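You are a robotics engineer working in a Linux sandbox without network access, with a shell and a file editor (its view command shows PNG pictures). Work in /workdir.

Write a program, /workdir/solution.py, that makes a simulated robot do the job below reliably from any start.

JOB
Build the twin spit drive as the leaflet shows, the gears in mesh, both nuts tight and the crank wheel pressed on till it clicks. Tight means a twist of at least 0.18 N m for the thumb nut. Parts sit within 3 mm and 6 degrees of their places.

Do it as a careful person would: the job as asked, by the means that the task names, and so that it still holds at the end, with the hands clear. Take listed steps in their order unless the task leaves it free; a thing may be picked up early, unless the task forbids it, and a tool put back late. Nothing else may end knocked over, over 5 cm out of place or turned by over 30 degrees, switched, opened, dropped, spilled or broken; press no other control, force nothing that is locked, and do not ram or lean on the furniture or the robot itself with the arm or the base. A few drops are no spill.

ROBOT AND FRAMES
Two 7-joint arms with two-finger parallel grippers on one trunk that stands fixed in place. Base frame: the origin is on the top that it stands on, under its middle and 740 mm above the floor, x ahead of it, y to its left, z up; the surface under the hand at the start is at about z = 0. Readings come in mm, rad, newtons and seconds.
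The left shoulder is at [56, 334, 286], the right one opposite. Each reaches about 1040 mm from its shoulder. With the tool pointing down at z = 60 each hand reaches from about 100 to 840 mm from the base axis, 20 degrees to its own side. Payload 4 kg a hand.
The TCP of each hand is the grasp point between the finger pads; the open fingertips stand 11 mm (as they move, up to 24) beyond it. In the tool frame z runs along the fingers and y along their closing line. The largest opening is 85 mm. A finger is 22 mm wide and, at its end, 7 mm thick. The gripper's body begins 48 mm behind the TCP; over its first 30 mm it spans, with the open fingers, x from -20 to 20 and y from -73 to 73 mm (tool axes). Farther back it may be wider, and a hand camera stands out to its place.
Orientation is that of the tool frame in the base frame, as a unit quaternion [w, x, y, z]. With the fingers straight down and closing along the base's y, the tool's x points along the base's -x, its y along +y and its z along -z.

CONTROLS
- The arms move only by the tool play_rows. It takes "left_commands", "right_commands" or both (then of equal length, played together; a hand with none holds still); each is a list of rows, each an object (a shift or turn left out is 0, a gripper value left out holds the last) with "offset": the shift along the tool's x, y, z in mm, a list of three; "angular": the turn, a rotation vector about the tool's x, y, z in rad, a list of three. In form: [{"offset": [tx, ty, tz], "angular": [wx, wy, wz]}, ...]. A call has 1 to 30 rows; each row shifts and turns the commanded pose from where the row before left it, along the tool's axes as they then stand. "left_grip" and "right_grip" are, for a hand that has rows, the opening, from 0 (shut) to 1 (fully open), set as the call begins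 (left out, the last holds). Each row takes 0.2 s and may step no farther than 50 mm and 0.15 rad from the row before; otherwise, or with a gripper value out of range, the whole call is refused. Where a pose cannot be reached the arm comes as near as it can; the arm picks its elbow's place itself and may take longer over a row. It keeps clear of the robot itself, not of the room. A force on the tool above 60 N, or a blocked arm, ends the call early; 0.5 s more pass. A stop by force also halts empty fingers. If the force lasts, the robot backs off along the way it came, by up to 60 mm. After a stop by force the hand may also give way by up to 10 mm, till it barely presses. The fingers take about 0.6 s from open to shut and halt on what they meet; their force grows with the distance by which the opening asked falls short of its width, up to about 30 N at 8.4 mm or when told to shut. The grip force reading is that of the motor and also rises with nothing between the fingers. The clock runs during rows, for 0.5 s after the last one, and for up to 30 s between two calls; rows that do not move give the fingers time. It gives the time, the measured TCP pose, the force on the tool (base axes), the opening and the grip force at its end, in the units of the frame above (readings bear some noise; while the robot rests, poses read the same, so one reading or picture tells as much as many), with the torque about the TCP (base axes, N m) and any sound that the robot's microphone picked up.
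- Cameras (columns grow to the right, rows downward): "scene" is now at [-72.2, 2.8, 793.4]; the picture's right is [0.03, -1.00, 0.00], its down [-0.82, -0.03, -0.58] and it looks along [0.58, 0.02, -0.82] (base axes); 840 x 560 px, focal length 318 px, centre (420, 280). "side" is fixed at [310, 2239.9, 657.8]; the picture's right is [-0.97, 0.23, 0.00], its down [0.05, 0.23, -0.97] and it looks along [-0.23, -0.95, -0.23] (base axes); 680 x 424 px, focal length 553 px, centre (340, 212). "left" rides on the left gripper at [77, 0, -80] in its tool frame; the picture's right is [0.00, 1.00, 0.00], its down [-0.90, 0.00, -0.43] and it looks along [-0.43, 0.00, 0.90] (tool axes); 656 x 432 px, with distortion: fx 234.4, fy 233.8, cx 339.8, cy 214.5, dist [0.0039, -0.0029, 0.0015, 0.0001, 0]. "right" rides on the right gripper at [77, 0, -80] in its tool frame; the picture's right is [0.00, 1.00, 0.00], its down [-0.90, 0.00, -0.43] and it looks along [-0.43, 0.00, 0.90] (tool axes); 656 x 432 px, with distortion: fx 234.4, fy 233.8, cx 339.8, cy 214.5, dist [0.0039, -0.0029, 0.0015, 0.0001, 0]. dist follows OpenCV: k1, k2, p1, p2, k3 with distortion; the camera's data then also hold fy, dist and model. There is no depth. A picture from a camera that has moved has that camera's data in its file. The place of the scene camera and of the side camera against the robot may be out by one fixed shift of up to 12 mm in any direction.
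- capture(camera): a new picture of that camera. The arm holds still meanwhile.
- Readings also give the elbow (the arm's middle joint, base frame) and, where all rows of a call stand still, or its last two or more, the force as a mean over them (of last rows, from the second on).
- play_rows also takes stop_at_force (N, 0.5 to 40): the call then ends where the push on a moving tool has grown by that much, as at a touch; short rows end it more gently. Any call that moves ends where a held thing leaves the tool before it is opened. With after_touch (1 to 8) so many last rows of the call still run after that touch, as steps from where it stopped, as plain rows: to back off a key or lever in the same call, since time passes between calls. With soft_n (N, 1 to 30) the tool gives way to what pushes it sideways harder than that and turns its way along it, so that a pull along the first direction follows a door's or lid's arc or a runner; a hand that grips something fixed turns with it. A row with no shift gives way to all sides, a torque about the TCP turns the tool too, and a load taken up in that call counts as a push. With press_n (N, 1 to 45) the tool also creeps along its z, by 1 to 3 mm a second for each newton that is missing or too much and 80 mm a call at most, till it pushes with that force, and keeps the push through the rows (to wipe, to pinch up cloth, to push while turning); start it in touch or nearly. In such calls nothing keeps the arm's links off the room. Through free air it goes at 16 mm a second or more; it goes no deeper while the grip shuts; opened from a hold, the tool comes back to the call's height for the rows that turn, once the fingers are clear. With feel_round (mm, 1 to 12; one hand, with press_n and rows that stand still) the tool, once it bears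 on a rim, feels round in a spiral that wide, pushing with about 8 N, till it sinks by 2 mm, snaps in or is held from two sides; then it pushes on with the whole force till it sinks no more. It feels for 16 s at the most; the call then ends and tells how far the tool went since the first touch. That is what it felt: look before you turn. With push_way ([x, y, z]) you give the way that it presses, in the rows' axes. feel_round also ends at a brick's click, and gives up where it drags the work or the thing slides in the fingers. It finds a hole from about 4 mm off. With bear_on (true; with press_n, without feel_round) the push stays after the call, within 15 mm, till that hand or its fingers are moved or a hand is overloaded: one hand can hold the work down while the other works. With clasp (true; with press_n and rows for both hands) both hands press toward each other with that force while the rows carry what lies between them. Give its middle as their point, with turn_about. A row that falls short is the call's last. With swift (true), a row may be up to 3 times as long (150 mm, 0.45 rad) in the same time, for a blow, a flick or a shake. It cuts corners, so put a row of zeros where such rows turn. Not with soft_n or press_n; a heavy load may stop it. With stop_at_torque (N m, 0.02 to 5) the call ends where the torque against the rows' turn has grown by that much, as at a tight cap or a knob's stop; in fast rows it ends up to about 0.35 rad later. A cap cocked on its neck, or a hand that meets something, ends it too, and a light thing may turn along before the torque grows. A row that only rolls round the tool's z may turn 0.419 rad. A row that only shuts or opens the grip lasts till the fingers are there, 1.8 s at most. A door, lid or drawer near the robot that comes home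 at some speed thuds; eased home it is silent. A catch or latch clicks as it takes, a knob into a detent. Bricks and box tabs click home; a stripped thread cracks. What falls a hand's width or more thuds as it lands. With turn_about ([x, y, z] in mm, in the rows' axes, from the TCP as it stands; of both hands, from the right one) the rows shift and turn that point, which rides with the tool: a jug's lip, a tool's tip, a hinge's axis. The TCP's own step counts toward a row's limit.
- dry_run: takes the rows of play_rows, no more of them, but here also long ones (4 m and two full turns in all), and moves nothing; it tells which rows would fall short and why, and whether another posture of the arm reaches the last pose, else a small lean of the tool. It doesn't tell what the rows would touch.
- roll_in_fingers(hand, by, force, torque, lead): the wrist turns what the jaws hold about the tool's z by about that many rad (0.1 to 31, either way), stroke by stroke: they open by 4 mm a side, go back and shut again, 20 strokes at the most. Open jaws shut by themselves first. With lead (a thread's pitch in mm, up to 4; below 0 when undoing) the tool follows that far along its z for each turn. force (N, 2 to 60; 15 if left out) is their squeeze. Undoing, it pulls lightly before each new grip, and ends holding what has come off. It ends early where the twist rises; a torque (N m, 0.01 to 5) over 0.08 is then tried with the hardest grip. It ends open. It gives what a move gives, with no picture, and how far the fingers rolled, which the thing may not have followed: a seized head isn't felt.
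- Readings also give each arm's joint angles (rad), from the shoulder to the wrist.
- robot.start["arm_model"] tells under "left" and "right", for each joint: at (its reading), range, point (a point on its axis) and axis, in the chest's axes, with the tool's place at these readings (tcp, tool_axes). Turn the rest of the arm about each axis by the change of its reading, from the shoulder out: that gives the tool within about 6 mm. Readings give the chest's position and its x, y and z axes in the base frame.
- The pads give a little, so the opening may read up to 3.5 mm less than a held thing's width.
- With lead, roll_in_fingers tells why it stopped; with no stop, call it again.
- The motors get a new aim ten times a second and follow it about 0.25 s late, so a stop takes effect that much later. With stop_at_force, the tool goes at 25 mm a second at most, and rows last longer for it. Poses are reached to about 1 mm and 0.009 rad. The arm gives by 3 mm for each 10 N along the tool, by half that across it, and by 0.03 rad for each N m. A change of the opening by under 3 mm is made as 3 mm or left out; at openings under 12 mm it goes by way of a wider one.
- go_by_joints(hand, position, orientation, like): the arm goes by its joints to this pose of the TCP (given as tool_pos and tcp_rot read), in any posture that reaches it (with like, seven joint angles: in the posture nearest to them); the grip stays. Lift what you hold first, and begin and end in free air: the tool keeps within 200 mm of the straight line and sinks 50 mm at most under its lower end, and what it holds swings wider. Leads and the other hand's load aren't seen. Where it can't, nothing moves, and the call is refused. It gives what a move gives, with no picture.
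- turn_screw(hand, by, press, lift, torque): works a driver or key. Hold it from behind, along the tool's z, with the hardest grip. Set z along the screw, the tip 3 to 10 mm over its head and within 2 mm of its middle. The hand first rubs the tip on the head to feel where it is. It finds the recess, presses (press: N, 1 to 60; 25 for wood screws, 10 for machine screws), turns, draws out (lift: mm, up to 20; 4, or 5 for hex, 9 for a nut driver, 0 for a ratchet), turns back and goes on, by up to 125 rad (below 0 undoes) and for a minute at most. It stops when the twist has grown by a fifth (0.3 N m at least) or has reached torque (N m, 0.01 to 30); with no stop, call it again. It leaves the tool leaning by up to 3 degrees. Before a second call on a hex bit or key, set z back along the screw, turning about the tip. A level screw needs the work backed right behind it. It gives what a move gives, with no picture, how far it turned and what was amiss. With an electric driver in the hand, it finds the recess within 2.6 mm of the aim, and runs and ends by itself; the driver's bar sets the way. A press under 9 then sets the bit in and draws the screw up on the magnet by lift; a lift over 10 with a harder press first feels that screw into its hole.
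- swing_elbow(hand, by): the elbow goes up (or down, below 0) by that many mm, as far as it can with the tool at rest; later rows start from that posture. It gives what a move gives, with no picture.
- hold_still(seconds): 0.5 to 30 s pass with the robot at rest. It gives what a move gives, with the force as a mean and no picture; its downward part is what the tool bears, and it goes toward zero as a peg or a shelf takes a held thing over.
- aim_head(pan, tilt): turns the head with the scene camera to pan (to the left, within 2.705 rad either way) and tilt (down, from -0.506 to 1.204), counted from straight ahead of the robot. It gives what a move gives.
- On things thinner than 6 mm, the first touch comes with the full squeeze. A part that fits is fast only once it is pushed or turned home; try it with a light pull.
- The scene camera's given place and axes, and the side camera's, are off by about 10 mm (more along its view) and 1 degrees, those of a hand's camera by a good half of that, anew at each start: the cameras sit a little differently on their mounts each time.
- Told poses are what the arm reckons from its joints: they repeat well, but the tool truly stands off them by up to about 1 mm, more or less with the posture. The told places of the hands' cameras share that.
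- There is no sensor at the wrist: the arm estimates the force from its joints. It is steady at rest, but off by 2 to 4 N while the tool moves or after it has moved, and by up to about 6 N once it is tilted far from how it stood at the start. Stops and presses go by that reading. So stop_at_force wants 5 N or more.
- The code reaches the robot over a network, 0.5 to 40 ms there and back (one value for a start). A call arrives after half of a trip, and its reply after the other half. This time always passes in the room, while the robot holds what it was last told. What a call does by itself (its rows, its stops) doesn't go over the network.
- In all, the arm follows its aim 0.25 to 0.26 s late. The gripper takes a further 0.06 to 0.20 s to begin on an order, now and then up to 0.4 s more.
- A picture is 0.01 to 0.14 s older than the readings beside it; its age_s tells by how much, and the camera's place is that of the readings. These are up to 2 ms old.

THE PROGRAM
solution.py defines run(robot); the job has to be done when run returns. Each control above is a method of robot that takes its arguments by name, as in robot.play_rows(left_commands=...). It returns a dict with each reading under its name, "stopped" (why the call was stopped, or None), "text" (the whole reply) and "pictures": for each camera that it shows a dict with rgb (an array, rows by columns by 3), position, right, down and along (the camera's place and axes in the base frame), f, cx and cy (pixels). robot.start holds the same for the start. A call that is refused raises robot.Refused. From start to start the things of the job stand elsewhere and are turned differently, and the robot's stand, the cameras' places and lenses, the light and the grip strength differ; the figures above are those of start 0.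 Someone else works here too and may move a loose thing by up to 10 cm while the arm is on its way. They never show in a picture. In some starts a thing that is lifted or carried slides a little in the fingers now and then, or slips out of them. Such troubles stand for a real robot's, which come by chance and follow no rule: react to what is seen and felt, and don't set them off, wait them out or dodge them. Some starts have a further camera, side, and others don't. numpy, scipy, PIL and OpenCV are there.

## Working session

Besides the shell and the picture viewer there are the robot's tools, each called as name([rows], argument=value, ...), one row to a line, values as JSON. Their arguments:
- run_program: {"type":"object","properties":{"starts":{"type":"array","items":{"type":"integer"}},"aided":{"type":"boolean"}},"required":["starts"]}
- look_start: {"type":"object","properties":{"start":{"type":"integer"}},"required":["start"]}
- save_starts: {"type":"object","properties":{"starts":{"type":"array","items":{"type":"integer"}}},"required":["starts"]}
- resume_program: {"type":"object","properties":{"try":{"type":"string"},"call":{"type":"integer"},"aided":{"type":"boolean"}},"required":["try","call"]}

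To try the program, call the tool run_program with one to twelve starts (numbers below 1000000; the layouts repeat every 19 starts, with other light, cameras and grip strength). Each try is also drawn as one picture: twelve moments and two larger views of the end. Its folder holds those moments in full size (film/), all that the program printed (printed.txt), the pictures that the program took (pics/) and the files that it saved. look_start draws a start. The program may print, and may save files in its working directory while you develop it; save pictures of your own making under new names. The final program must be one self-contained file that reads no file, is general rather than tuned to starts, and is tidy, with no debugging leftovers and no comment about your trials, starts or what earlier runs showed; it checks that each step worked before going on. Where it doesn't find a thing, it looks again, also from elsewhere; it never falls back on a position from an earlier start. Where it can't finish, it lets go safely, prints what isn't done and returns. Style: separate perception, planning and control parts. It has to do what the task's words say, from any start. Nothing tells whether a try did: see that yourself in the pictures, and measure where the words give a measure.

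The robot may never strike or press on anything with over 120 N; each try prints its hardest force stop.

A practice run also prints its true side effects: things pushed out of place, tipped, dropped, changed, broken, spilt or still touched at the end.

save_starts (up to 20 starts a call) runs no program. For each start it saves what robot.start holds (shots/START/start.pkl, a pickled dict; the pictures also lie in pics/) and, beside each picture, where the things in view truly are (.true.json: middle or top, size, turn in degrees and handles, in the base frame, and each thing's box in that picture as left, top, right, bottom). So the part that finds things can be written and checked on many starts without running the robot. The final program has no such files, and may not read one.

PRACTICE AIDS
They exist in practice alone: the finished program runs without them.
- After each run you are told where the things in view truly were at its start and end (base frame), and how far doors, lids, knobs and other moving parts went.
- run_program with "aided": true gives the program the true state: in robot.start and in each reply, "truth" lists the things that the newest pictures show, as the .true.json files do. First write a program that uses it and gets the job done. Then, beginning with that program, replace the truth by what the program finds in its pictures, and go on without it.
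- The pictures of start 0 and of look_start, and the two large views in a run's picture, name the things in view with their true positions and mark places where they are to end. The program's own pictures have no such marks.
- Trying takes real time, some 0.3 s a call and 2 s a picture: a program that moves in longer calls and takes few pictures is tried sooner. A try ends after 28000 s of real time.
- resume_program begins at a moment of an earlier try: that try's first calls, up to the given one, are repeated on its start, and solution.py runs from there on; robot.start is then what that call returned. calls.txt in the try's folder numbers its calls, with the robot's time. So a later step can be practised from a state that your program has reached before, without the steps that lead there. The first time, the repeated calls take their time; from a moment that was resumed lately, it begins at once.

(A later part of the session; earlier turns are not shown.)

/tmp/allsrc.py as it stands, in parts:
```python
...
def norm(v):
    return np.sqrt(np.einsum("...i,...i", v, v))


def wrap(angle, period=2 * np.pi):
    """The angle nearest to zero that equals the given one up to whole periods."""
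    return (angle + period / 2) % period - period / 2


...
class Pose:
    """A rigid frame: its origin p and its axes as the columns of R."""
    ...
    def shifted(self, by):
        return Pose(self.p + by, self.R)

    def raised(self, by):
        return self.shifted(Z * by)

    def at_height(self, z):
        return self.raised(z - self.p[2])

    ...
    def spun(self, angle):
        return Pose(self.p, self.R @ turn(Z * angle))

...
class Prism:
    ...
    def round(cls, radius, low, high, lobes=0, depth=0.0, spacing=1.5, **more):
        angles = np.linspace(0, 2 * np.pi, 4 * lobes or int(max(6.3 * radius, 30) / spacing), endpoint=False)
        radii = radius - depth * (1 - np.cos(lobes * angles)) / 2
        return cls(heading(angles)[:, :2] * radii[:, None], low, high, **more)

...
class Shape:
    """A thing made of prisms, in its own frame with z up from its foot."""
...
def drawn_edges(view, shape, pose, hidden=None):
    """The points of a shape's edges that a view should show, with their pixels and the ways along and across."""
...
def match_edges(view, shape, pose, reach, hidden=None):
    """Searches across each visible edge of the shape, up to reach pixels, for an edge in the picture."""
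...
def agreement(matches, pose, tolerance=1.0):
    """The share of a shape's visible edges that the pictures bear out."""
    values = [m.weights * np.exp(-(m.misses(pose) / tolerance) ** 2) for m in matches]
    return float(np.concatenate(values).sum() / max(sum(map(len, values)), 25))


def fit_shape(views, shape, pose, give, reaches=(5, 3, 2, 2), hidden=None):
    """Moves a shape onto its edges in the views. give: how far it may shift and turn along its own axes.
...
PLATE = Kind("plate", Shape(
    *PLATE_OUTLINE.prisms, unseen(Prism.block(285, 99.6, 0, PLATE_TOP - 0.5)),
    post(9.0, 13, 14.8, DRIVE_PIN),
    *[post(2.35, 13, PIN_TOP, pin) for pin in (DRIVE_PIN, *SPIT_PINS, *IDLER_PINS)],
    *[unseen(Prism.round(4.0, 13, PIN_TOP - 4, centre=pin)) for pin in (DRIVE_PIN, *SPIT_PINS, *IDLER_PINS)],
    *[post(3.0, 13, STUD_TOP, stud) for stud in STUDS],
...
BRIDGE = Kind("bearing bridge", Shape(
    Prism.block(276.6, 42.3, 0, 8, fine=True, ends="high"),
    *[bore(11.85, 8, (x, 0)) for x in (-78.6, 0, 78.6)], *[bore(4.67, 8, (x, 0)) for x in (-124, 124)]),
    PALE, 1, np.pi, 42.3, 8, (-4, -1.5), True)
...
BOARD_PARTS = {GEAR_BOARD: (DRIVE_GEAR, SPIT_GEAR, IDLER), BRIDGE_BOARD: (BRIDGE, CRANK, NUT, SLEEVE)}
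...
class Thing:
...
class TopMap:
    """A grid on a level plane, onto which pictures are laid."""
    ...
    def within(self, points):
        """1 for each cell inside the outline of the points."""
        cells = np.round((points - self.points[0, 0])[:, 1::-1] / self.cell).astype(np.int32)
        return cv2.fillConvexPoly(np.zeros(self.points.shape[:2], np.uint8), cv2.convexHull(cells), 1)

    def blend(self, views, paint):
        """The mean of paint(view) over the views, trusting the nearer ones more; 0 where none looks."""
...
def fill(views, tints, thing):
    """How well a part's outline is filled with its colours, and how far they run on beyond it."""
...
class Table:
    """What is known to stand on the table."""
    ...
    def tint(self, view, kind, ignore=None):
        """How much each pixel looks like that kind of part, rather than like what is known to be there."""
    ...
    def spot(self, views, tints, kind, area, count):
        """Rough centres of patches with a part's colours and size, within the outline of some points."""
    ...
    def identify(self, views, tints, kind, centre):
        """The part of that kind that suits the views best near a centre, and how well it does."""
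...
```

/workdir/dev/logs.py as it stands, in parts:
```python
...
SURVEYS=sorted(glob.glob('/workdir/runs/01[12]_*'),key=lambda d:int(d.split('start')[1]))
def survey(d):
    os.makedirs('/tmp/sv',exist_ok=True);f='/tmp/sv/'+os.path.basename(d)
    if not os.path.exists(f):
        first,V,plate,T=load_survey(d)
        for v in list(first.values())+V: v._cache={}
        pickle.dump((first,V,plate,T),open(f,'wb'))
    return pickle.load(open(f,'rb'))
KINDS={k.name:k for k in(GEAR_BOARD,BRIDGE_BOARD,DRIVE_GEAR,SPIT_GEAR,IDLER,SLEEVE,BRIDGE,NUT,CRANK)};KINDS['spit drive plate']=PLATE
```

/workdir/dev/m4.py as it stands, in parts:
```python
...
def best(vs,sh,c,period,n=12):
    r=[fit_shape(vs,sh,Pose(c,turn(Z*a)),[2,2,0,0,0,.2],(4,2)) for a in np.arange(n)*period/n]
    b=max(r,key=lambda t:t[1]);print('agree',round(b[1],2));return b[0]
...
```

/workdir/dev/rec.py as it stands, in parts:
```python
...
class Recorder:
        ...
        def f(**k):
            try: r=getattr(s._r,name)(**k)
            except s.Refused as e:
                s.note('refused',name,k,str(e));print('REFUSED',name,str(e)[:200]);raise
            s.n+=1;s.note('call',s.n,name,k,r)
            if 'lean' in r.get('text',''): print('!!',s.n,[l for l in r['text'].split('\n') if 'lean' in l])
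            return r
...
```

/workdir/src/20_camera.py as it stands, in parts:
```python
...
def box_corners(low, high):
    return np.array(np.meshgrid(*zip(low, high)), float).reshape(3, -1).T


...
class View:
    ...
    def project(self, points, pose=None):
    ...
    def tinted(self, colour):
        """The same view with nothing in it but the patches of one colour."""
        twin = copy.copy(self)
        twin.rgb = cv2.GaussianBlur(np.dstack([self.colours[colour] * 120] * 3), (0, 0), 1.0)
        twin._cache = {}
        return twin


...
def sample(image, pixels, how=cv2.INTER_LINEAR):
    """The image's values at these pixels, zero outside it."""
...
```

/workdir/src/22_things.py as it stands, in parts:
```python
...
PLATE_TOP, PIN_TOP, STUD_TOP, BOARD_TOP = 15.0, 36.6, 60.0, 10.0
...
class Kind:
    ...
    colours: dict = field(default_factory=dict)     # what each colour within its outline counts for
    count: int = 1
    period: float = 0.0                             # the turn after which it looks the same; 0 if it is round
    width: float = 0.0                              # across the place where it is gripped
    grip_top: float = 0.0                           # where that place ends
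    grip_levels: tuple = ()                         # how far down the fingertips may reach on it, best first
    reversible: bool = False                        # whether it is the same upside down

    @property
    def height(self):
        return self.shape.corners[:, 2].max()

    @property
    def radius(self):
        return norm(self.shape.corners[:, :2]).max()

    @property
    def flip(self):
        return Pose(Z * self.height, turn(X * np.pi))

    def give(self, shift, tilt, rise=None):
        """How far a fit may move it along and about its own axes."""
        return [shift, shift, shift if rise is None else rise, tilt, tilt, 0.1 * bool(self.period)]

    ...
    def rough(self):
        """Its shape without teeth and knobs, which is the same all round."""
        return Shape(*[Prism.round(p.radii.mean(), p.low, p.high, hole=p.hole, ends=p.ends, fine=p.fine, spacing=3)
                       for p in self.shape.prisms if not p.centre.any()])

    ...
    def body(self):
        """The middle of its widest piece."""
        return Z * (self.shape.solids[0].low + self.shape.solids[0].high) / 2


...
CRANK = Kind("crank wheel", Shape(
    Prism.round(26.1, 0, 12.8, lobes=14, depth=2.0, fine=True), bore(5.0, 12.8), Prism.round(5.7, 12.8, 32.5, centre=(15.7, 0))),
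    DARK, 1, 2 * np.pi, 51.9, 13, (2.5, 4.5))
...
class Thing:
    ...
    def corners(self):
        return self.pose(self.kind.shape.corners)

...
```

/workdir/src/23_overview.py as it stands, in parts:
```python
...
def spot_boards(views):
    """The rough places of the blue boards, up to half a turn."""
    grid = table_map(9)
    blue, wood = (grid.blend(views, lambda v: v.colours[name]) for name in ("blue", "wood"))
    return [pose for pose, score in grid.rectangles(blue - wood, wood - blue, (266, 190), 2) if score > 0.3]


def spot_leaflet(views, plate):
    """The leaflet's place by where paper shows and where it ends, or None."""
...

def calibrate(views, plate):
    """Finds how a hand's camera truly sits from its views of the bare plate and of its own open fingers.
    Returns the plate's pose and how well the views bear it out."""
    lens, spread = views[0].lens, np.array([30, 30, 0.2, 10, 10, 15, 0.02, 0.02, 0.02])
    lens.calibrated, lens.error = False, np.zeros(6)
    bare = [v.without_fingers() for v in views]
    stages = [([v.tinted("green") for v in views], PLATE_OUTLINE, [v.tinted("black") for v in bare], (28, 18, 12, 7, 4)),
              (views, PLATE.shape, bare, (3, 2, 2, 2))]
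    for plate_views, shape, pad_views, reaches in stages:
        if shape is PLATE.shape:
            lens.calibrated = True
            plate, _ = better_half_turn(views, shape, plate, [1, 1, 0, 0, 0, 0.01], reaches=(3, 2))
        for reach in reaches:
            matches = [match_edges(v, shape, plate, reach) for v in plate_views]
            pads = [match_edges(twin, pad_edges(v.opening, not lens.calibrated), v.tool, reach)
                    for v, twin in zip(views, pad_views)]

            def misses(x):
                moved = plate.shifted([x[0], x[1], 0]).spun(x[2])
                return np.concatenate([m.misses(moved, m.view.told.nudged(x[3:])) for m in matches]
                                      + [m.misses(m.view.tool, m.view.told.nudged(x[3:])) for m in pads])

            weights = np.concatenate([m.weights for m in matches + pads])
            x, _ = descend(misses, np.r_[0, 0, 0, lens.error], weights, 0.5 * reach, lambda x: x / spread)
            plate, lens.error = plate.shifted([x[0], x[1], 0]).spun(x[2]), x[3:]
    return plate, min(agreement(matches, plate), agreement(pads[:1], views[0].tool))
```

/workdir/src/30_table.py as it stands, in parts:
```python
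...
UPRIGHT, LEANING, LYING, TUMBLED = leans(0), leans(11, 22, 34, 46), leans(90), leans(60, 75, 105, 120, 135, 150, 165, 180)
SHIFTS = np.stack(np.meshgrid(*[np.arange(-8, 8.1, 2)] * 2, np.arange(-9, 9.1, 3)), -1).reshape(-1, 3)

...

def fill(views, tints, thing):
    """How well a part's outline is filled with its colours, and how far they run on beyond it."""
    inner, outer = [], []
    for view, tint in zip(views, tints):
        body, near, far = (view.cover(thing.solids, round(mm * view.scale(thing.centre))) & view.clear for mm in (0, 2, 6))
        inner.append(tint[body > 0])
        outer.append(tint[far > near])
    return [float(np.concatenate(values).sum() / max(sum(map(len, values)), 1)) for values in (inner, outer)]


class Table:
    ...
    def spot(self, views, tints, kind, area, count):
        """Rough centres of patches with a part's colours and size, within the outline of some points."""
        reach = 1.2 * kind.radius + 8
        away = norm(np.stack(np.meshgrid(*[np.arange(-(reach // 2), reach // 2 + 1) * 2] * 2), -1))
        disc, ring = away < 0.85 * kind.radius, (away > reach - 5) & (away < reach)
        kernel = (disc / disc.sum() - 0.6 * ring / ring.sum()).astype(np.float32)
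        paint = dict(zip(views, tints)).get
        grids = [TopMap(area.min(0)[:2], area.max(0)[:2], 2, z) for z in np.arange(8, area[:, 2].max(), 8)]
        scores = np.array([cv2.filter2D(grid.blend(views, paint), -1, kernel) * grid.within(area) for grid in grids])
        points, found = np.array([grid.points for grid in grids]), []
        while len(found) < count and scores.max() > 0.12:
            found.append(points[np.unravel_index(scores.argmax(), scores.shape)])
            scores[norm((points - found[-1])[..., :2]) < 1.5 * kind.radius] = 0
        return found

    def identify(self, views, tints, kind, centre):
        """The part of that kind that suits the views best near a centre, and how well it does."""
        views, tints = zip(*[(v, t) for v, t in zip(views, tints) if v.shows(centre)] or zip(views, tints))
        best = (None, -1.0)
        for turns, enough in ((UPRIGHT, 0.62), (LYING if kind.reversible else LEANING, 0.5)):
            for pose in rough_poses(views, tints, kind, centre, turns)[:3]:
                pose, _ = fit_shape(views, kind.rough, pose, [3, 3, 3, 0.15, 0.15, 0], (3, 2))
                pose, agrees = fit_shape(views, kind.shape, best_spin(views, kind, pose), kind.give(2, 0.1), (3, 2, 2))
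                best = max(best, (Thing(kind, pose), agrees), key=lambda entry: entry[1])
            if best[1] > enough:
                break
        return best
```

```bash
cd /workdir/; python - <<'E'
s=open('/workdir/src/23_overview.py').read()
s=s.replace('''def calibrate(views, plate):''','''def read_board(views, pose):
    """Which board lies near a rough place, and how, by its outline and its pegs."""
    pose = min(spot_boards(views) + [pose.shifted(60 * Z)], key=lambda spot: norm(spot.p - pose.p)).at_height(0)
    fits = []
    for kind in BOARD_PARTS:
        outline, pegs = Shape(kind.shape.prisms[0]), Shape(*kind.shape.prisms[2:7])
        placed_at, _ = fit_shape([v.tinted("blue") for v in views], outline, pose, [20, 20, 0, 0, 0, 0.2], (14, 8, 4))
        placed_at, _ = fit_shape(views, outline, placed_at, [2, 2, 0, 0, 0, 0.02], (3, 2))
        for way in (placed_at, placed_at.spun(np.pi)):
            fits.append((agreement([match_edges(v, pegs, way, 2) for v in views], way, 1.5), Thing(kind, way)))
    if DEBUG: print([round(f[0],2) for f in fits])
    return max(fits, key=lambda fit: fit[0])[1]


def calibrate(views, plate):''')
open('/workdir/src/23_overview.py','w').write(s)
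E
echo "DEBUG = True" > src/01_debug.py
cat > dev/f1.py <<'E'
from logs import *
sel=sys.argv[1:]
for d in SURVEYS:
    s=int(d.split('start')[1])
    if sel and str(s) not in sel: continue
    first,V,plate,T=survey(d)
    tb=Table();tb.plate=Thing(PLATE,plate);tb.leaflet=spot_leaflet(list(first.values())+V,plate)
    B=[v for v in V if v.tag=='board'];spots=sorted(spot_boards(list(first.values())),key=lambda p:p.p[1])
    for sp,W in zip(spots,(B[:3],B[3:])):
        b=read_board(W,sp);t=[t for t in T if t['name']==b.kind.name];p=b.pose
        print('   ',s,b.kind.name,(p.p[:2]-t[0]['centre'][:2],round(np.degrees(wrap(p.yaw-np.radians(t[0]['yaw']))))) if t else '')
        tb.boards.append(b)
    pickle.dump((tb.plate.pose,tb.leaflet,[(b.kind.name,b.pose) for b in tb.boards]),open(f'/tmp/sv/b{s}','wb'))
E
python dev/f1.py | paste - - - -
cat > dev/f2.py <<'E'
from logs import *
sel=sys.argv[1:];ims=[]
for d in SURVEYS:
    s=int(d.split('start')[1])
    if sel and str(s) not in sel: continue
    first,V,plate,T=survey(d);t0=time.time()
    pp,lf,bs=pickle.load(open(f'/tmp/sv/b{s}','rb'))
    tb=Table();tb.plate=Thing(PLATE,pp);tb.leaflet=lf;tb.boards=[Thing(KINDS[n],p) for n,p in bs]
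    B=[v for v in V if v.tag=='board'];out=[]
    for b,W in zip(tb.boards,(B[:3],B[3:])):
        area=b.pose(box_corners((-175,-135,0),(175,135,30)))
        for k in BOARD_PARTS[b.kind]:
            if k is BRIDGE:
                p,a=fit_shape(W,k.shape,b.pose@Pose([0,58,20]),[3,3,1,.02,.02,.02]);tb.parts.append(Thing(k,p));out.append(f'bridge {a:.2f}');continue
            tints=[tb.tint(v,k) for v in W];c=[]
            for centre in tb.spot(W,tints,k,area,k.count+2):
                th,a=tb.identify(W,tints,k,centre);i,o=fill(W,tints,th)
                mid=th.pose(Z*k.height/2);t=min([t for t in T if t['name']==k.name],key=lambda t:norm(mid-t['centre']));e=norm(mid-t['centre'])
                c.append((a,th,i,o,e,t))
            c.sort(key=lambda c:-c[0]);tb.parts+=[x[1] for x in c[:k.count]]
            out.append(k.name[:5]+' '+' '.join((f"[{a:.2f} {i:.2f} {o:.2f} "+(f"e{e:.1f} {np.degrees(th.pose.tilt):.0f}/{t['tilt']:.0f}]" if e<15 else 'F]')) for a,th,i,o,e,t in c))
    print(s,round(time.time()-t0),' | '.join(out),flush=True)
E
export OMP_NUM_THREADS=1 OPENBLAS_NUM_THREADS=1; python dev/f2.py 0 1 3 5 21 25 26 27 > /tmp/a.txt 2>&1 & python dev/f2.py 28 29 30 31 32 34 36 37 > /tmp/b.txt 2>&1; wait; cat /tmp/a.txt /tmp/b.txt
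```

```text
[0.83, 0.08, 0.05, 0.04]	    0 gear board (array([0.19 , 0.266]), 0)	[0.03, 0.14, 0.31, 0.08]	    0 bridge board (array([0.124, 0.129]), 0)
[0.48, 0.02, 0.08, 0.02]	    1 gear board (array([-0.786,  0.482]), 0)	[0.05, 0.09, 0.39, 0.06]	    1 bridge board (array([ 0.363, -1.382]), 0)
[0.59, 0.03, 0.03, 0.02]	    3 gear board (array([ 0.698, -0.033]), 0)	[0.05, 0.09, 0.45, 0.12]	    3 bridge board (array([-0.543,  0.173]), 0)
[0.08, 0.03, 0.06, 0.35]	    5 bridge board (array([-0.016,  1.729]), 0)	[0.08, 0.72, 0.01, 0.1]	    5 gear board (array([-1.006,  0.982]), 0)
[0.42, 0.03, 0.04, 0.03]	    21 gear board (array([-1.185,  1.15 ]), 1)	[0.01, 0.08, 0.35, 0.05]	    21 bridge board (array([-0.689,  0.775]), 0)
[0.84, 0.07, 0.09, 0.03]	    25 gear board (array([-1.979,  0.524]), 0)	[0.03, 0.13, 0.42, 0.06]	    25 bridge board (array([-0.608,  1.334]), -1)
[0.44, 0.02, 0.07, 0.1]	    26 gear board (array([0.376, 1.236]), 0)	[0.05, 0.14, 0.33, 0.07]	    26 bridge board (array([-0.479,  0.706]), -1)
[0.55, 0.09, 0.03, 0.05]	    27 gear board (array([2.11 , 0.245]), 0)	[0.06, 0.13, 0.35, 0.05]	    27 bridge board (array([ 1.125, -0.127]), 0)
[0.62, 0.05, 0.03, 0.01]	    28 gear board (array([-0.209,  0.48 ]), 0)	[0.04, 0.18, 0.5, 0.13]	    28 bridge board (array([-0.029, -0.359]), 0)
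[0.66, 0.01, 0.04, 0.05]	    29 gear board (array([-0.602,  1.374]), 0)	[0.06, 0.12, 0.32, 0.07]	    29 bridge board (array([1.211, 0.057]), 0)
[0.56, 0.13, 0.06, 0.05]	    30 gear board (array([ 0.278, -1.362]), 0)	[0.08, 0.1, 0.45, 0.07]	    30 bridge board (array([0.849, 0.081]), 0)
[0.14, 0.09, 0.09, 0.4]	    31 bridge board (array([ 0.323, -1.157]), 0)	[0.04, 0.33, 0.04, 0.06]	    31 gear board (array([0.386, 1.529]), 0)
[0.16, 0.11, 0.41, 0.15]	    32 bridge board (array([0.472, 0.592]), 0)	[0.5, 0.02, 0.02, 0.05]	    32 gear board (array([-0.249, -1.143]), 0)
[0.58, 0.11, 0.07, 0.14]	    34 gear board (array([ 0.509, -0.006]), 0)	[0.09, 0.15, 0.3, 0.09]	    34 bridge board (array([ 0.972, -0.537]), 0)
[0.4, 0.09, 0.07, 0.05]	    36 gear board (array([0.488, 0.339]), 0)	[0.05, 0.13, 0.4, 0.07]	    36 bridge board (array([2.309, 0.626]), 0)
[0.82, 0.04, 0.01, 0.07]	    37 gear board (array([0.319, 1.012]), 0)	[0.06, 0.08, 0.32, 0.05]	    37 bridge board (array([1.9  , 0.996]), 0)
0 12 drive [0.29 0.64 0.03 e5.2 6/0] | spit  [0.33 0.67 0.03 e5.5 1/0] [0.24 0.66 0.05 e7.1 9/0] [0.16 0.15 0.02 F] [0.15 0.20 0.07 F] | idler [0.42 0.68 0.01 e2.4 7/0] [0.38 0.68 0.00 e4.6 3/0] | bridge 0.83 | crank [0.63 0.59 0.01 e3.1 24/23] [0.21 0.17 0.00 F] [0.18 0.16 0.01 F] | thumb [0.79 0.71 0.10 e1.3 12/9] [0.76 0.53 0.06 e2.2 1/0] [0.36 0.57 0.25 F] [0.30 0.48 0.12 F] | space [0.72 0.66 0.00 e2.4 2/0] [0.62 0.47 0.02 e3.6 91/90] [0.62 0.47 0.02 e3.6 91/90] [0.36 0.46 0.04 e13.9 19/90]
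1 12 drive [0.62 0.76 0.00 e0.4 0/0] | spit  [0.40 0.81 0.05 e2.8 3/0] [0.30 0.82 0.10 e4.5 9/0] [0.13 0.21 0.02 F] [0.07 0.34 0.32 F] | idler [0.43 0.69 0.02 e3.2 4/0] [0.38 0.70 0.01 e1.5 4/0] | bridge 0.77 | crank [0.57 0.67 0.02 e3.7 1/0] [0.24 0.15 0.01 F] [0.21 0.20 0.01 F] | thumb [0.71 0.76 0.01 e2.3 1/0] [0.71 0.75 0.05 e1.9 1/0] [0.56 0.75 0.01 e3.9 1/0] [0.49 0.65 0.13 e11.2 31/0] | space [0.69 0.64 0.00 e2.6 0/0] [0.54 0.63 0.04 e1.5 90/90] [0.54 0.63 0.04 e1.5 90/90] [0.36 0.55 0.02 e11.9 105/90]
3 10 drive [0.59 0.71 0.00 e0.6 1/0] [0.16 0.42 0.23 F] | spit  [0.64 0.78 0.03 e0.2 0/0] [0.56 0.85 0.04 e0.8 15/16] [0.30 0.55 0.19 F] [0.12 0.50 0.26 F] | idler [0.61 0.69 0.02 e0.8 1/0] [0.51 0.77 0.01 e1.2 25/24] [0.24 0.62 0.13 F] | bridge 0.75 | crank [0.62 0.64 0.01 e0.9 2/0] [0.21 0.26 0.02 F] [0.21 0.13 0.00 F] | thumb [0.77 0.66 0.03 e0.5 1/0] [0.77 0.66 0.03 e0.3 1/0] [0.70 0.71 0.02 e1.3 22/21] [0.38 0.68 0.02 e7.9 22/21] | space [0.61 0.54 0.00 e0.6 2/0] [0.59 0.59 0.07 e1.5 2/0] [0.42 0.56 0.04 e7.3 4/0] [0.31 0.26 0.16 F]
5 9 bridge 0.81 | crank [0.64 0.58 0.01 e1.8 1/0] [0.27 0.80 0.85 F] [0.12 0.76 0.43 F] | thumb [0.83 0.64 0.00 e1.9 1/0] [0.79 0.70 0.03 e1.5 3/0] [0.36 0.52 0.11 F] [0.17 0.43 0.26 F] | space [0.65 0.71 0.04 e1.9 2/0] [0.59 0.73 0.07 e1.6 85/90] [0.30 0.87 0.59 F] [0.21 0.87 0.61 F] | drive [0.31 0.69 0.05 e8.3 1/0] | spit  [0.57 0.84 0.02 e2.0 15/14] [0.29 0.74 0.06 e2.9 9/0] | idler [0.57 0.72 0.00 e1.7 1/0] [0.55 0.74 0.01 e2.5 2/0] [0.24 0.69 0.12 F] [0.23 0.58 0.09 F]
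21 11 drive [0.42 0.77 0.00 e2.6 3/0] | spit  [0.50 0.84 0.03 e2.1 16/16] [0.50 0.81 0.03 e2.3 16/17] [0.14 0.10 0.05 F] [0.11 0.14 0.00 F] | idler [0.49 0.70 0.00 e1.3 1/0] [0.43 0.69 0.02 e2.7 2/0] | bridge 0.77 | crank [0.61 0.62 0.00 e2.5 2/0] [0.22 0.18 0.02 F] [0.19 0.15 0.01 F] | thumb [0.79 0.77 0.00 e1.0 2/0] [0.76 0.70 0.03 e2.5 24/22] [0.46 0.59 0.02 e2.6 3/22] [0.21 0.58 0.09 e5.5 44/22] | space [0.61 0.55 0.02 e1.5 3/0] [0.56 0.57 0.02 e2.6 2/0] [0.56 0.58 0.03 e5.3 2/0] [0.35 0.55 0.02 e5.4 4/0]
25 11 drive [0.33 0.68 0.00 e2.3 6/0] | spit  [0.30 0.75 0.03 e3.6 8/0] [0.29 0.76 0.12 e6.1 12/0] [0.16 0.24 0.04 F] [0.13 0.53 0.35 F] | idler [0.53 0.79 0.01 e0.9 25/25] [0.43 0.68 0.02 e3.9 9/0] | bridge 0.95 | crank [0.74 0.71 0.01 e3.3 2/0] [0.24 0.19 0.01 F] [0.21 0.20 0.01 F] | thumb [0.89 0.69 0.00 e1.9 1/0] [0.74 0.87 0.03 e2.9 40/40] [0.39 0.69 0.06 e11.8 37/40] [0.32 0.22 0.05 F] | space [0.88 0.74 0.00 e2.4 1/0] [0.88 0.74 0.00 e2.4 1/0] [0.87 0.70 0.01 e2.7 0/0] [0.47 0.68 0.01 e9.5 1/0]
26 11 drive [0.37 0.80 0.02 e8.0 3/0] | spit  [0.31 0.81 0.07 e3.6 9/0] [0.28 0.77 0.11 e3.7 10/0] [0.15 0.20 0.03 F] [0.14 0.18 0.02 F] | idler [0.47 0.61 0.01 e2.9 2/0] [0.33 0.60 0.05 e5.7 21/0] | bridge 0.74 | crank [0.64 0.56 0.01 e3.3 1/0] [0.25 0.18 0.02 F] [0.22 0.24 0.04 F] | thumb [0.74 0.65 0.06 e2.1 1/0] [0.72 0.83 0.01 e2.4 3/0] [0.45 0.77 0.07 e8.4 28/0] [0.38 0.59 0.11 e12.1 3/0] | space [0.64 0.64 0.02 e1.7 2/0] [0.63 0.64 0.02 e2.6 1/0] [0.62 0.62 0.06 e3.5 90/90] [0.47 0.62 0.03 e4.1 92/90]
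27 11 drive [0.41 0.70 0.00 e1.7 1/0] | spit  [0.40 0.84 0.00 e2.3 1/0] [0.40 0.55 0.03 e4.0 16/17] [0.15 0.13 0.03 F] | idler [0.38 0.66 0.01 e2.9 3/0] [0.32 0.74 0.00 e2.3 25/29] | bridge 0.61 | crank [0.51 0.53 0.02 e2.5 2/0] [0.28 0.19 0.05 F] [0.18 0.25 0.03 F] | thumb [0.62 0.65 0.04 e2.9 2/0] [0.56 0.68 0.07 e2.3 9/9] [0.39 0.60 0.15 F] [0.30 0.14 0.04 F] | space [0.53 0.55 0.05 e3.0 1/0] [0.50 0.57 0.03 e1.5 10/0] [0.39 0.53 0.05 e5.3 3/0] [0.37 0.33 0.16 F]
28 9 drive [0.42 0.79 0.00 e7.9 0/0] | spit  [0.29 0.79 0.09 e4.2 10/0] [0.26 0.74 0.06 e6.1 3/0] [0.15 0.16 0.02 F] | idler [0.59 0.70 0.01 e0.8 1/0] [0.29 0.66 0.06 e6.1 23/0] | bridge 0.80 | crank [0.63 0.56 0.02 e2.5 2/0] [0.21 0.29 0.06 F] | thumb [0.71 0.78 0.02 e2.0 5/0] [0.68 0.77 0.03 e1.9 42/42] [0.45 0.70 0.07 e12.6 43/0] [0.36 0.57 0.20 F] | space [0.68 0.62 0.00 e1.4 2/0] [0.65 0.60 0.00 e1.4 1/0] [0.56 0.63 0.00 e4.9 1/0] [0.29 0.12 0.02 F]
29 10 drive [0.24 0.78 0.05 F] | spit  [0.29 0.77 0.08 e5.6 10/0] [0.26 0.78 0.13 e4.7 11/0] [0.16 0.19 0.03 F] [0.14 0.15 0.02 F] | idler [0.68 0.66 0.01 e0.9 0/0] [0.66 0.71 0.01 e1.1 1/0] | bridge 0.93 | crank [0.67 0.69 0.01 e1.3 2/0] [0.22 0.25 0.02 F] [0.21 0.14 0.01 F] | thumb [0.84 0.75 0.00 e1.0 1/0] [0.76 0.77 0.02 e1.2 23/22] [0.76 0.77 0.02 e1.1 22/22] [0.39 0.72 0.04 e9.4 39/0] | space [0.80 0.61 0.00 e0.9 1/0] [0.72 0.69 0.02 e0.5 89/90] [0.72 0.69 0.02 e0.5 89/90] [0.71 0.69 0.02 e0.6 90/90]
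30 12 drive [0.26 0.71 0.03 e2.5 9/0] | spit  [0.60 0.80 0.02 e2.5 0/0] [0.56 0.80 0.02 e3.0 1/0] [0.15 0.49 0.28 F] [0.13 0.08 0.01 F] | idler [0.61 0.73 0.00 e2.1 1/0] [0.51 0.79 0.01 e3.5 23/22] [0.22 0.60 0.18 F] | bridge 0.85 | crank [0.65 0.62 0.00 e1.8 2/0] [0.22 0.19 0.01 F] [0.21 0.17 0.01 F] | thumb [0.81 0.72 0.02 e0.6 2/0] [0.80 0.78 0.00 e0.5 0/0] [0.42 0.75 0.05 e10.6 42/0] [0.37 0.65 0.10 e11.1 3/0] | space [0.77 0.61 0.02 e0.8 1/0] [0.66 0.62 0.01 e1.2 92/90] [0.65 0.62 0.01 e0.7 94/90] [0.39 0.61 0.00 e4.9 85/90]
31 10 bridge 0.82 | crank [0.68 0.42 0.01 e3.0 2/0] [0.25 0.62 0.49 F] [0.21 0.85 0.54 F] | thumb [0.74 0.62 0.02 e2.1 6/0] [0.64 0.81 0.03 e2.0 47/48] [0.28 0.14 0.17 F] [0.24 0.21 0.21 F] | space [0.67 0.68 0.03 e2.1 90/90] [0.62 0.57 0.01 e2.0 1/0] [0.31 0.83 0.62 F] [0.22 0.91 0.72 F] | drive [0.27 0.75 0.02 e5.9 9/0] | spit  [0.33 0.80 0.08 e11.2 1/0] [0.32 0.78 0.16 e4.8 10/0] [0.16 0.17 0.00 F] | idler [0.51 0.70 0.00 e3.9 2/0] [0.43 0.76 0.01 e4.4 27/25] [0.19 0.44 0.20 F]
32 11 bridge 0.73 | crank [0.59 0.63 0.03 e1.8 1/0] [0.22 0.30 0.04 F] [0.21 0.21 0.05 F] | thumb [0.76 0.75 0.02 e1.0 2/0] [0.74 0.75 0.01 e1.0 0/0] [0.36 0.55 0.11 F] [0.34 0.46 0.18 F] | space [0.67 0.67 0.01 e1.7 1/0] [0.64 0.70 0.02 e1.3 1/0] [0.64 0.70 0.02 e1.3 1/0] [0.27 0.40 0.09 F] | drive [0.32 0.67 0.02 e3.2 7/0] | spit  [0.58 0.38 0.03 e2.3 17/17] [0.26 0.34 0.17 F] [0.24 0.55 0.05 e3.7 10/0] [0.12 0.64 0.37 F] | idler [0.49 0.68 0.00 e1.5 6/0] [0.43 0.75 0.01 e2.8 23/21] [0.17 0.23 0.09 F]
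34 11 drive [0.57 0.74 0.00 e1.2 1/0] | spit  [0.48 0.83 0.03 e1.7 15/15] [0.35 0.78 0.03 e3.0 5/0] [0.16 0.21 0.03 F] [0.14 0.16 0.08 F] | idler [0.62 0.68 0.01 e1.6 1/0] [0.61 0.68 0.00 e2.5 2/0] | bridge 0.69 | crank [0.59 0.49 0.02 e5.0 3/0] [0.26 0.16 0.06 F] [0.21 0.13 0.02 F] | thumb [0.65 0.75 0.02 e2.3 4/0] [0.58 0.80 0.04 e2.2 41/41] [0.39 0.78 0.08 e3.7 51/41] [0.31 0.52 0.22 F] | space [0.70 0.57 0.00 e2.6 1/0] [0.65 0.57 0.00 e2.1 4/0] [0.42 0.40 0.08 F] [0.36 0.16 0.09 F]
36 10 drive [0.33 0.78 0.01 e7.6 2/0] | spit  [0.33 0.70 0.09 e4.2 10/0] [0.28 0.75 0.07 e3.9 9/0] [0.20 0.13 0.04 F] | idler [0.68 0.72 0.00 e0.6 1/0] [0.62 0.70 0.00 e1.5 2/0] | bridge 0.94 | crank [0.64 0.71 0.02 e0.7 19/19] [0.25 0.52 0.16 F] [0.20 0.18 0.00 F] | thumb [0.83 0.78 0.02 e2.3 1/0] [0.56 0.76 0.02 e2.8 48/48] [0.43 0.74 0.02 e9.9 42/0] [0.34 0.64 0.02 e10.5 42/48] | space [0.83 0.63 0.01 e2.1 1/0] [0.80 0.67 0.00 e2.3 1/0] [0.45 0.61 0.02 e7.8 0/0] [0.31 0.46 0.07 e12.2 72/0]
37 12 drive [0.36 0.75 0.01 e11.4 4/0] | spit  [0.68 0.76 0.01 e0.9 16/16] [0.31 0.78 0.07 e4.5 10/0] [0.18 0.53 0.23 F] [0.13 0.19 0.00 F] | idler [0.45 0.68 0.00 e9.3 0/0] [0.40 0.66 0.01 e2.0 8/0] | bridge 0.62 | crank [0.52 0.65 0.02 e2.3 3/0] [0.24 0.16 0.02 F] [0.17 0.17 0.03 F] | thumb [0.60 0.71 0.01 e2.3 1/0] [0.42 0.64 0.03 e9.8 13/43] [0.24 0.06 0.11 F] [0.24 0.57 0.12 e9.1 51/43] | space [0.54 0.50 0.02 e2.3 91/90] [0.52 0.59 0.03 e2.3 1/0] [0.41 0.46 0.07 e4.4 90/90] [0.34 0.44 0.07 e12.1 80/0]
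```

```bash
cd /workdir/; python - <<'E'
s=open('/workdir/src/30_table.py').read()
a=s.index('SHIFTS =');b=s.index('def fill(')
s=s[:a]+'''SHIFTS = np.stack(np.meshgrid(*[np.arange(-10, 10.1, 2)] * 2, 0), -1).reshape(-1, 3)


def rough_poses(views, tints, kind, centre, turns, floors):
    """For each of the turns, the place near the centre and on one of the floors where a part's broad edges
    and its colour suit the views best. The best come first."""
    found, spins = [], np.arange(3) * kind.period / 3 if kind.teeth else [0.0]
    shape = kind.shape if kind.teeth else kind.rough
    for R, spin in itertools.product(turns, spins):
        pose = Pose(centre - R @ kind.body, R).spun(spin)
        pose = pose.raised(floors[0] - pose(shape.corners)[:, 2].min())
        shifts = np.concatenate([SHIFTS + (floor - floors[0]) * Z for floor in floors])
        middle, score = pose(kind.body), np.zeros(len(shifts))
        for view, tint in zip(views, tints):
            _, pixels, _, normals = (a[::1 + 2 * bool(kind.teeth)] for a in drawn_edges(view, shape, pose))
            moves = (view.project(middle + shifts) - view.project(middle))[:, None]
            nx, ny = normals.T
            weights = np.column_stack([nx * nx - 0.5 * ny * ny, 3 * nx * ny, ny * ny - 0.5 * nx * nx])
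            score += np.einsum("spc,pc", sample(view.grain, pixels + moves), weights) / max(len(pixels), 30)
            inner = view.project(pose(0.85 * kind.rough.corners[::3] + 0.15 * kind.body))
            score += 0.5 * sample(tint, inner + moves).mean(1)
        found.append((score.max(), pose.shifted(shifts[score.argmax()])))
    return [pose for _, pose in sorted(found, key=lambda entry: -entry[0])]


def best_spin(views, kind, pose):
    spins = np.arange(0, kind.period, min(kind.period / 4, 0.15)) if kind.period else [0.0]
    return max((pose.spun(spin) for spin in spins),
               key=lambda p: agreement([match_edges(v, kind.shape, p, 3) for v in views], p, 2.0))


'''+s[b:]
a=s.index('        grids = [TopMap(');b=s.index('    def identify')
s=s[:a]+'''        grid = TopMap(area.min(0)[:2], area.max(0)[:2], 2, area[:, 2].mean() + kind.body[2])
        scores, found = cv2.filter2D(grid.blend(views, paint), -1, kernel) * grid.within(area), []
        while len(found) < count and scores.max() > 0.12:
            found.append(grid.points[np.unravel_index(scores.argmax(), scores.shape)])
            scores[norm(grid.points - found[-1]) < kind.radius + 6] = 0
        return found

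'''+s[b:]
s=s.replace('''            for pose in rough_poses(views, tints, kind, centre, turns)[:3]:
                pose, _ = fit_shape(views, kind.rough, pose, [3, 3, 3, 0.15, 0.15, 0], (3, 2))
                pose, agrees = fit_shape(views, kind.shape, best_spin(views, kind, pose), kind.give(2, 0.1), (3, 2, 2))
''','''            for pose in rough_poses(views, tints, kind, centre, turns, (0, BOARD_TOP))[:3 if turns is not UPRIGHT else 1]:
                if kind is CRANK:
                    pose = best_spin(views, kind, fit_shape(views, kind.rough, pose, [2, 2, 1, 0.1, 0.1, 0], (3, 2))[0])
                pose, agrees = fit_shape(views, kind.shape, pose, kind.give(2, 0.1, 1), (3, 3, 2, 2))
''')
s=s.replace("((UPRIGHT, 0.62),","((UPRIGHT, 0.62),")
open('/workdir/src/30_table.py','w').write(s)
s=open('/workdir/src/22_things.py').read()
s=s.replace('''    def give(self''','''    @property
    def teeth(self):
        return round(2 * np.pi / self.period) if 0 < self.period < 1 else 0

    def give(self''')
open('/workdir/src/22_things.py','w').write(s)
s=open('/workdir/dev/f2.py').read()
s=s.replace('(175,135,30)','(175,135,10)').replace('f"e{e:.1f} ','f"{np.round(mid-t["centre"]).astype(int)} ').replace("k.count+2","k.count+1")
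open('/workdir/dev/f2.py','w').write(s)
E
export OMP_NUM_THREADS=1 OPENBLAS_NUM_THREADS=1; python dev/f2.py 0 1 3 5 21 25 26 27 > /tmp/a.txt 2>&1 & python dev/f2.py 28 29 30 31 32 34 36 37 > /tmp/b.txt 2>&1; wait; cat /tmp/a.txt /tmp/b.txt | sed 's/\[ /[/g; s/  */ /g; s/0\././g'
```

```text
0 6 drive [.71 .65 .00 [-1 0 1] 0/0] | spit [.65 .66 .03 [-114 22 14] 0/0] [.64 .67 .03 [-146 -197 14] 0/0] [.26 .21 .06 F] | idler [.68 .70 .01 [-1 0 0] 1/0] [.66 .68 .00 [ 21 -108 0] 0/0] | bridge .83 | crank [.63 .59 .01 [-70 -93 -3] 24/23] [.22 .15 .00 F] | thumb [.79 .71 .10 [ 7 4 -13] 10/9] [.76 .53 .06 [-11 -80 -12] 1/0] [.35 .64 .20 [ 7 4 -13] 4/9] | space [.72 .66 .00 [-37 118 -17] 2/0] [.62 .48 .02 [0 1 -3] 91/90] [.62 .47 .02 [0 1 -3] 91/90]
1 14 drive [.62 .76 .00 [ 3 -10 5] 0/0] [.13 .31 .24 [ 3 -10 5] 46/0] | spit [.60 .85 .08 [-122 62 -4] 0/0] [.54 .80 .04 [ 7 232 -4] 0/0] [.15 .20 .02 F] | idler [.57 .70 .01 [67 49 0] 0/0] [.56 .68 .02 [0 0 0] 1/0] | bridge .77 | crank [.57 .68 .02 [-92 -181 -8] 0/0] [.20 .20 .01 F] | thumb [.71 .75 .05 [14 -1 -9] 1/0] [.71 .76 .01 [57 22 -9] 1/0] [.23 .61 .21 F] | space [.69 .64 .00 [ 34 -124 -14] 0/0] [.54 .63 .04 [1 -1 0] 90/90] [.54 .63 .04 [1 -1 0] 90/90]
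3 11 drive [.59 .71 .00 [-6 -6 6] 0/0] [.13 .32 .27 [-6 -6 6] 44/0] | spit [.64 .78 .03 [-211 235 2] 0/0] [.56 .85 .04 [37 171 5] 15/16] [.26 .55 .14 F] | idler [.65 .69 .02 [-19 3 -11] 0/0] [.53 .78 .01 [-159 -29 -8] 24/24] [.19 .57 .14 F] | bridge .75 | crank [.62 .64 .01 [-227 -56 2] 2/0] [.21 .21 .06 F] | thumb [.77 .66 .03 [-169 3 -8] 1/0] [.70 .72 .02 [-103 21 0] 22/21] [.33 .06 .05 F] | space [.61 .54 .00 [0 0 0] 2/0] [.61 .54 .00 [0 0 0] 2/0] [.59 .58 .07 [143 86 0] 2/0]
5 13 bridge .81 | crank [.64 .58 .01 [0 2 -1] 1/0] [.31 .84 .71 F] | thumb [.83 .63 .00 [17 126 -8] 1/0] [.79 .69 .03 [-147 64 -8] 2/0] [.16 .42 .25 F] | space [.64 .71 .04 [-7 59 -7] 2/0] [.59 .77 .06 [-210 138 7] 94/90] [.32 .86 .58 F] | drive [.62 .68 .00 [8 -8 4] 1/0] [.14 .26 .23 [8 -8 4] 48/0] | spit [.64 .77 .02 [224 -7 1] 0/0] [.57 .82 .03 [12 7 5] 13/14] [.12 .49 .30 [12 7 5] 32/14] | idler [.62 .72 .00 [222 8 -14] 1/0] [.55 .73 .01 [13 -11 -14] 0/0] [.23 .69 .10 F]
21 14 drive [.48 .76 .00 [8 -2 2] 1/0] [.13 .39 .24 [8 -2 2] 42/0] | spit [.51 .84 .03 [84 -3 -2] 16/16] [.51 .82 .03 [-13 204 -2] 16/17] [.15 .13 .01 F] | idler [.50 .70 .00 [0 1 -1] 2/0] [.42 .69 .02 [76 170 -1] 2/0] | bridge .77 | crank [.61 .62 .00 [30 70 8] 2/0] [.23 .14 .01 F] | thumb [.79 .77 .00 [39 194 -8] 1/0] [.76 .70 .03 [-28 68 0] 23/22] [.31 .11 .05 F] | space [.61 .56 .02 [-145 -191 -19] 3/0] [.56 .57 .02 [-189 -73 -9] 1/0] [.23 .08 .03 F]
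25 9 drive [.65 .67 .00 [-23 7 -11] 0/0] [.17 .37 .22 F] | spit [.65 .80 .04 [-155 87 -8] 0/0] [.61 .78 .02 [-172 -131 -8] 0/0] [.18 .27 .04 F] | idler [.67 .66 .02 [-1 0 0] 1/0] [.53 .79 .01 [ 28 -135 3] 25/25] | bridge .95 | crank [.74 .71 .01 [ 8 -121 -11] 2/0] [.17 .18 .01 F] | thumb [.88 .69 .00 [-107 -177 -11] 1/0] [.74 .87 .03 [-126 -42 -5] 40/40] [.33 .23 .05 F] | space [.88 .74 .00 [1 -5 -8] 1/0] [.87 .70 .01 [-76 -45 -8] 0/0] [.47 .68 .01 [1 -5 -8] 1/0]
26 8 drive [.66 .78 .00 [25 9 -9] 0/0] [.11 .49 .28 F] | spit [.65 .84 .06 [24 218 -12] 0/0] [.63 .84 .06 [18 21 -12] 0/0] [.12 .64 .30 F] | idler [.62 .68 .01 [ 18 -103 1] 1/0] [.60 .62 .01 [1 1 1] 1/0] | bridge .74 | crank [.64 .56 .01 [ 46 -149 2] 1/0] [.25 .23 .01 F] | thumb [.74 .65 .06 [1 12 -5] 1/0] [.73 .83 .00 [68 179 -5] 3/0] [.23 .50 .23 [1 12 -5] 48/0] | space [.65 .62 .02 [57 19 -17] 1/0] [.62 .61 .06 [-6 1 -3] 90/90] [.41 .59 .06 [-6 1 -3] 87/90]
27 14 drive [.42 .70 .00 [ 8 20 -11] 1/0] [.14 .42 .24 F] | spit [.39 .56 .03 [-143 6 5] 17/17] [.39 .85 .00 [-58 -155 2] 0/0] [.19 .16 .06 F] | idler [.37 .66 .01 [-55 79 -2] 3/0] [.32 .75 .00 [2 1 0] 27/29] | bridge .61 | crank [.51 .53 .02 [33 81 -1] 2/0] [.23 .22 .03 F] | thumb [.62 .65 .04 [10 154 -4] 2/0] [.56 .68 .07 [62 228 -5] 11/9] [.26 .14 .11 F] | space [.53 .55 .05 [-2 2 -6] 1/0] [.44 .59 .02 [69 23 -6] 4/0] [.31 .54 .07 [-2 2 -6] 2/0]
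28 10 drive [.68 .77 .00 [13 -2 2] 0/0] [.16 .37 .24 [13 -2 2] 33/0] | spit [.63 .83 .03 [-58 80 4] 0/0] [.60 .78 .03 [-169 91 4] 0/0] [.18 .16 .02 F] | idler [.61 .70 .01 [156 163 0] 1/0] [.56 .67 .00 [1 -1 0] 1/0] | bridge .80 | crank [.63 .56 .02 [-60 17 -12] 2/0] [.22 .24 .05 F] | thumb [.70 .78 .02 [-2 -11 -7] 4/0] [.68 .77 .03 [ 53 -192 -1] 42/42] [.23 .49 .25 [-2 -11 -7] 41/0] | space [.68 .62 .00 [-89 -122 -16] 2/0] [.65 .59 .00 [-76 -156 -16] 1/0] [.27 .11 .03 F]
29 7 drive [.65 .77 .00 [10 -1 4] 1/0] [.16 .37 .35 [10 -1 4] 46/0] | spit [.64 .78 .02 [177 157 6] 0/0] [.63 .83 .06 [15 3 6] 0/0] [.16 .39 .27 F] | idler [.68 .67 .01 [0 1 -1] 1/0] [.66 .71 .01 [65 79 -1] 1/0] | bridge .93 | crank [.67 .69 .01 [-109 -172 -1] 2/0] [.26 .21 .04 F] | thumb [.84 .75 .00 [5 -6 -7] 1/0] [.76 .77 .02 [1 49 1] 22/22] [.44 .71 .06 [5 -6 -7] 40/0] | space [.80 .61 .00 [ 10 -135 -15] 1/0] [.72 .69 .02 [0 0 -1] 89/90] [.65 .69 .02 [0 0 -1] 89/90]
30 15 drive [.59 .75 .00 [9 5 11] 0/0] [.15 .50 .18 F] | spit [.60 .80 .02 [-22 9 2] 0/0] [.56 .80 .02 [-149 -175 2] 1/0] [.14 .39 .27 F] | idler [.61 .73 .00 [-63 42 -4] 1/0] [.51 .79 .01 [6 3 -1] 23/22] [.23 .65 .15 [6 3 -1] 35/22] | bridge .85 | crank [.65 .62 .00 [-52 -149 1] 2/0] [.23 .19 .01 F] | thumb [.81 .72 .02 [ 5 -6 -10] 2/0] [.80 .78 .00 [133 65 -10] 0/0] [.36 .64 .11 [ 5 -6 -10] 4/0] | space [.77 .61 .02 [-23 -58 -10] 1/0] [.65 .62 .01 [-2 4 4] 92/90] [.31 .58 .06 [-2 4 4] 13/90]
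31 15 bridge .82 | crank [.68 .42 .01 [0 0 -3] 2/0] [.19 .85 .55 F] | thumb [.74 .62 .02 [18 120 -4] 5/0] [.64 .81 .03 [70 48 1] 47/48] [.17 .48 .34 F] | space [.67 .68 .03 [-187 70 14] 91/90] [.62 .57 .01 [-92 72 0] 1/0] [.21 .91 .69 F] | drive [.57 .76 .00 [-2 9 2] 0/0] [.16 .42 .26 [-2 9 2] 44/0] | spit [.54 .82 .08 [-1 14 4] 1/0] [.51 .80 .03 [-220 -4 4] 1/0] [.18 .49 .35 F] | idler [.57 .69 .00 [90 -55 -1] 2/0] [.45 .78 .00 [-14 7 2] 24/25] [.17 .47 .21 F]
32 13 bridge .73 | crank [.59 .63 .03 [37 85 -2] 1/0] [.19 .22 .05 F] | thumb [.76 .75 .02 [ 0 -10 -10] 2/0] [.74 .75 .01 [71 -45 -10] 0/0] [.34 .52 .17 [ 0 -10 -10] 5/0] | space [.67 .67 .01 [0 1 1] 1/0] [.65 .67 .01 [0 1 1] 1/0] [.64 .70 .02 [-37 -3 1] 1/0] | drive [.66 .68 .00 [6 -9 3] 0/0] [.13 .35 .25 [6 -9 3] 46/0] | spit [.57 .38 .03 [0 -2 -1] 17/17] [.53 .57 .02 [-230 124 -4] 0/0] [.25 .36 .19 F] | idler [.61 .69 .00 [81 72 0] 1/0] [.45 .75 .01 [-15 -9 4] 23/21] [.19 .42 .24 F]
34 13 drive [.60 .74 .00 [11 -4 5] 0/0] [.14 .29 .25 [11 -4 5] 49/0] | spit [.60 .79 .03 [-151 -1 8] 0/0] [.48 .83 .03 [-189 190 12] 15/15] [.21 .19 .03 F] | idler [.62 .68 .00 [-23 192 1] 2/0] [.61 .68 .01 [1 0 1] 1/0] | bridge .69 | crank [.59 .49 .02 [16 -57 -9] 2/0] [.24 .13 .04 F] | thumb [.65 .75 .02 [87 181 -4] 3/0] [.58 .80 .04 [-3 6 2] 40/41] [.24 .60 .17 [-3 6 2] 47/41] | space [.70 .57 .00 [3 2 -6] 1/0] [.65 .58 .00 [15 117 -6] 3/0] [.54 .56 .00 [3 2 -6] 5/0]
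36 7 drive [.71 .76 .00 [9 4 11] 0/0] [.14 .48 .18 F] | spit [.69 .73 .04 [167 95 4] 0/0] [.62 .81 .04 [12 -9 4] 0/0] [.19 .53 .35 F] | idler [.68 .72 .00 [88 80 -1] 0/0] [.64 .70 .00 [0 0 -1] 1/0] | bridge .94 | crank [.63 .71 .02 [-111 49 -10] 19/19] [.20 .18 .00 F] | thumb [.82 .77 .02 [146 197 -7] 1/0] [.56 .76 .02 [4 -4 -2] 48/48] [.24 .51 .03 [4 -4 -2] 40/48] | space [.83 .63 .01 [57 95 -5] 1/0] [.80 .67 .00 [6 2 -5] 1/0] [.36 .54 .05 [6 2 -5] 92/0]
37 9 drive [.69 .73 .00 [-18 -10 13] 0/0] [.15 .42 .20 F] | spit [.70 .80 .02 [41 148 4] 0/0] [.68 .76 .01 [-104 -102 7] 16/16] [.18 .17 .00 F] | idler [.70 .66 .00 [0 1 0] 0/0] [.63 .67 .01 [88 55 0] 2/0] | bridge .62 | crank [.48 .65 .02 [13 -65 -11] 20/0] [.22 .16 .02 F] | thumb [.59 .71 .01 [74 159 -8] 1/0] [.43 .72 .07 [63 -21 -2] 45/43] [.17 .09 .06 F] | space [.53 .50 .02 [-5 0 -1] 91/90] [.52 .59 .03 [28 -68 -15] 1/0] [.40 .45 .06 [-5 0 -1] 89/90]
```

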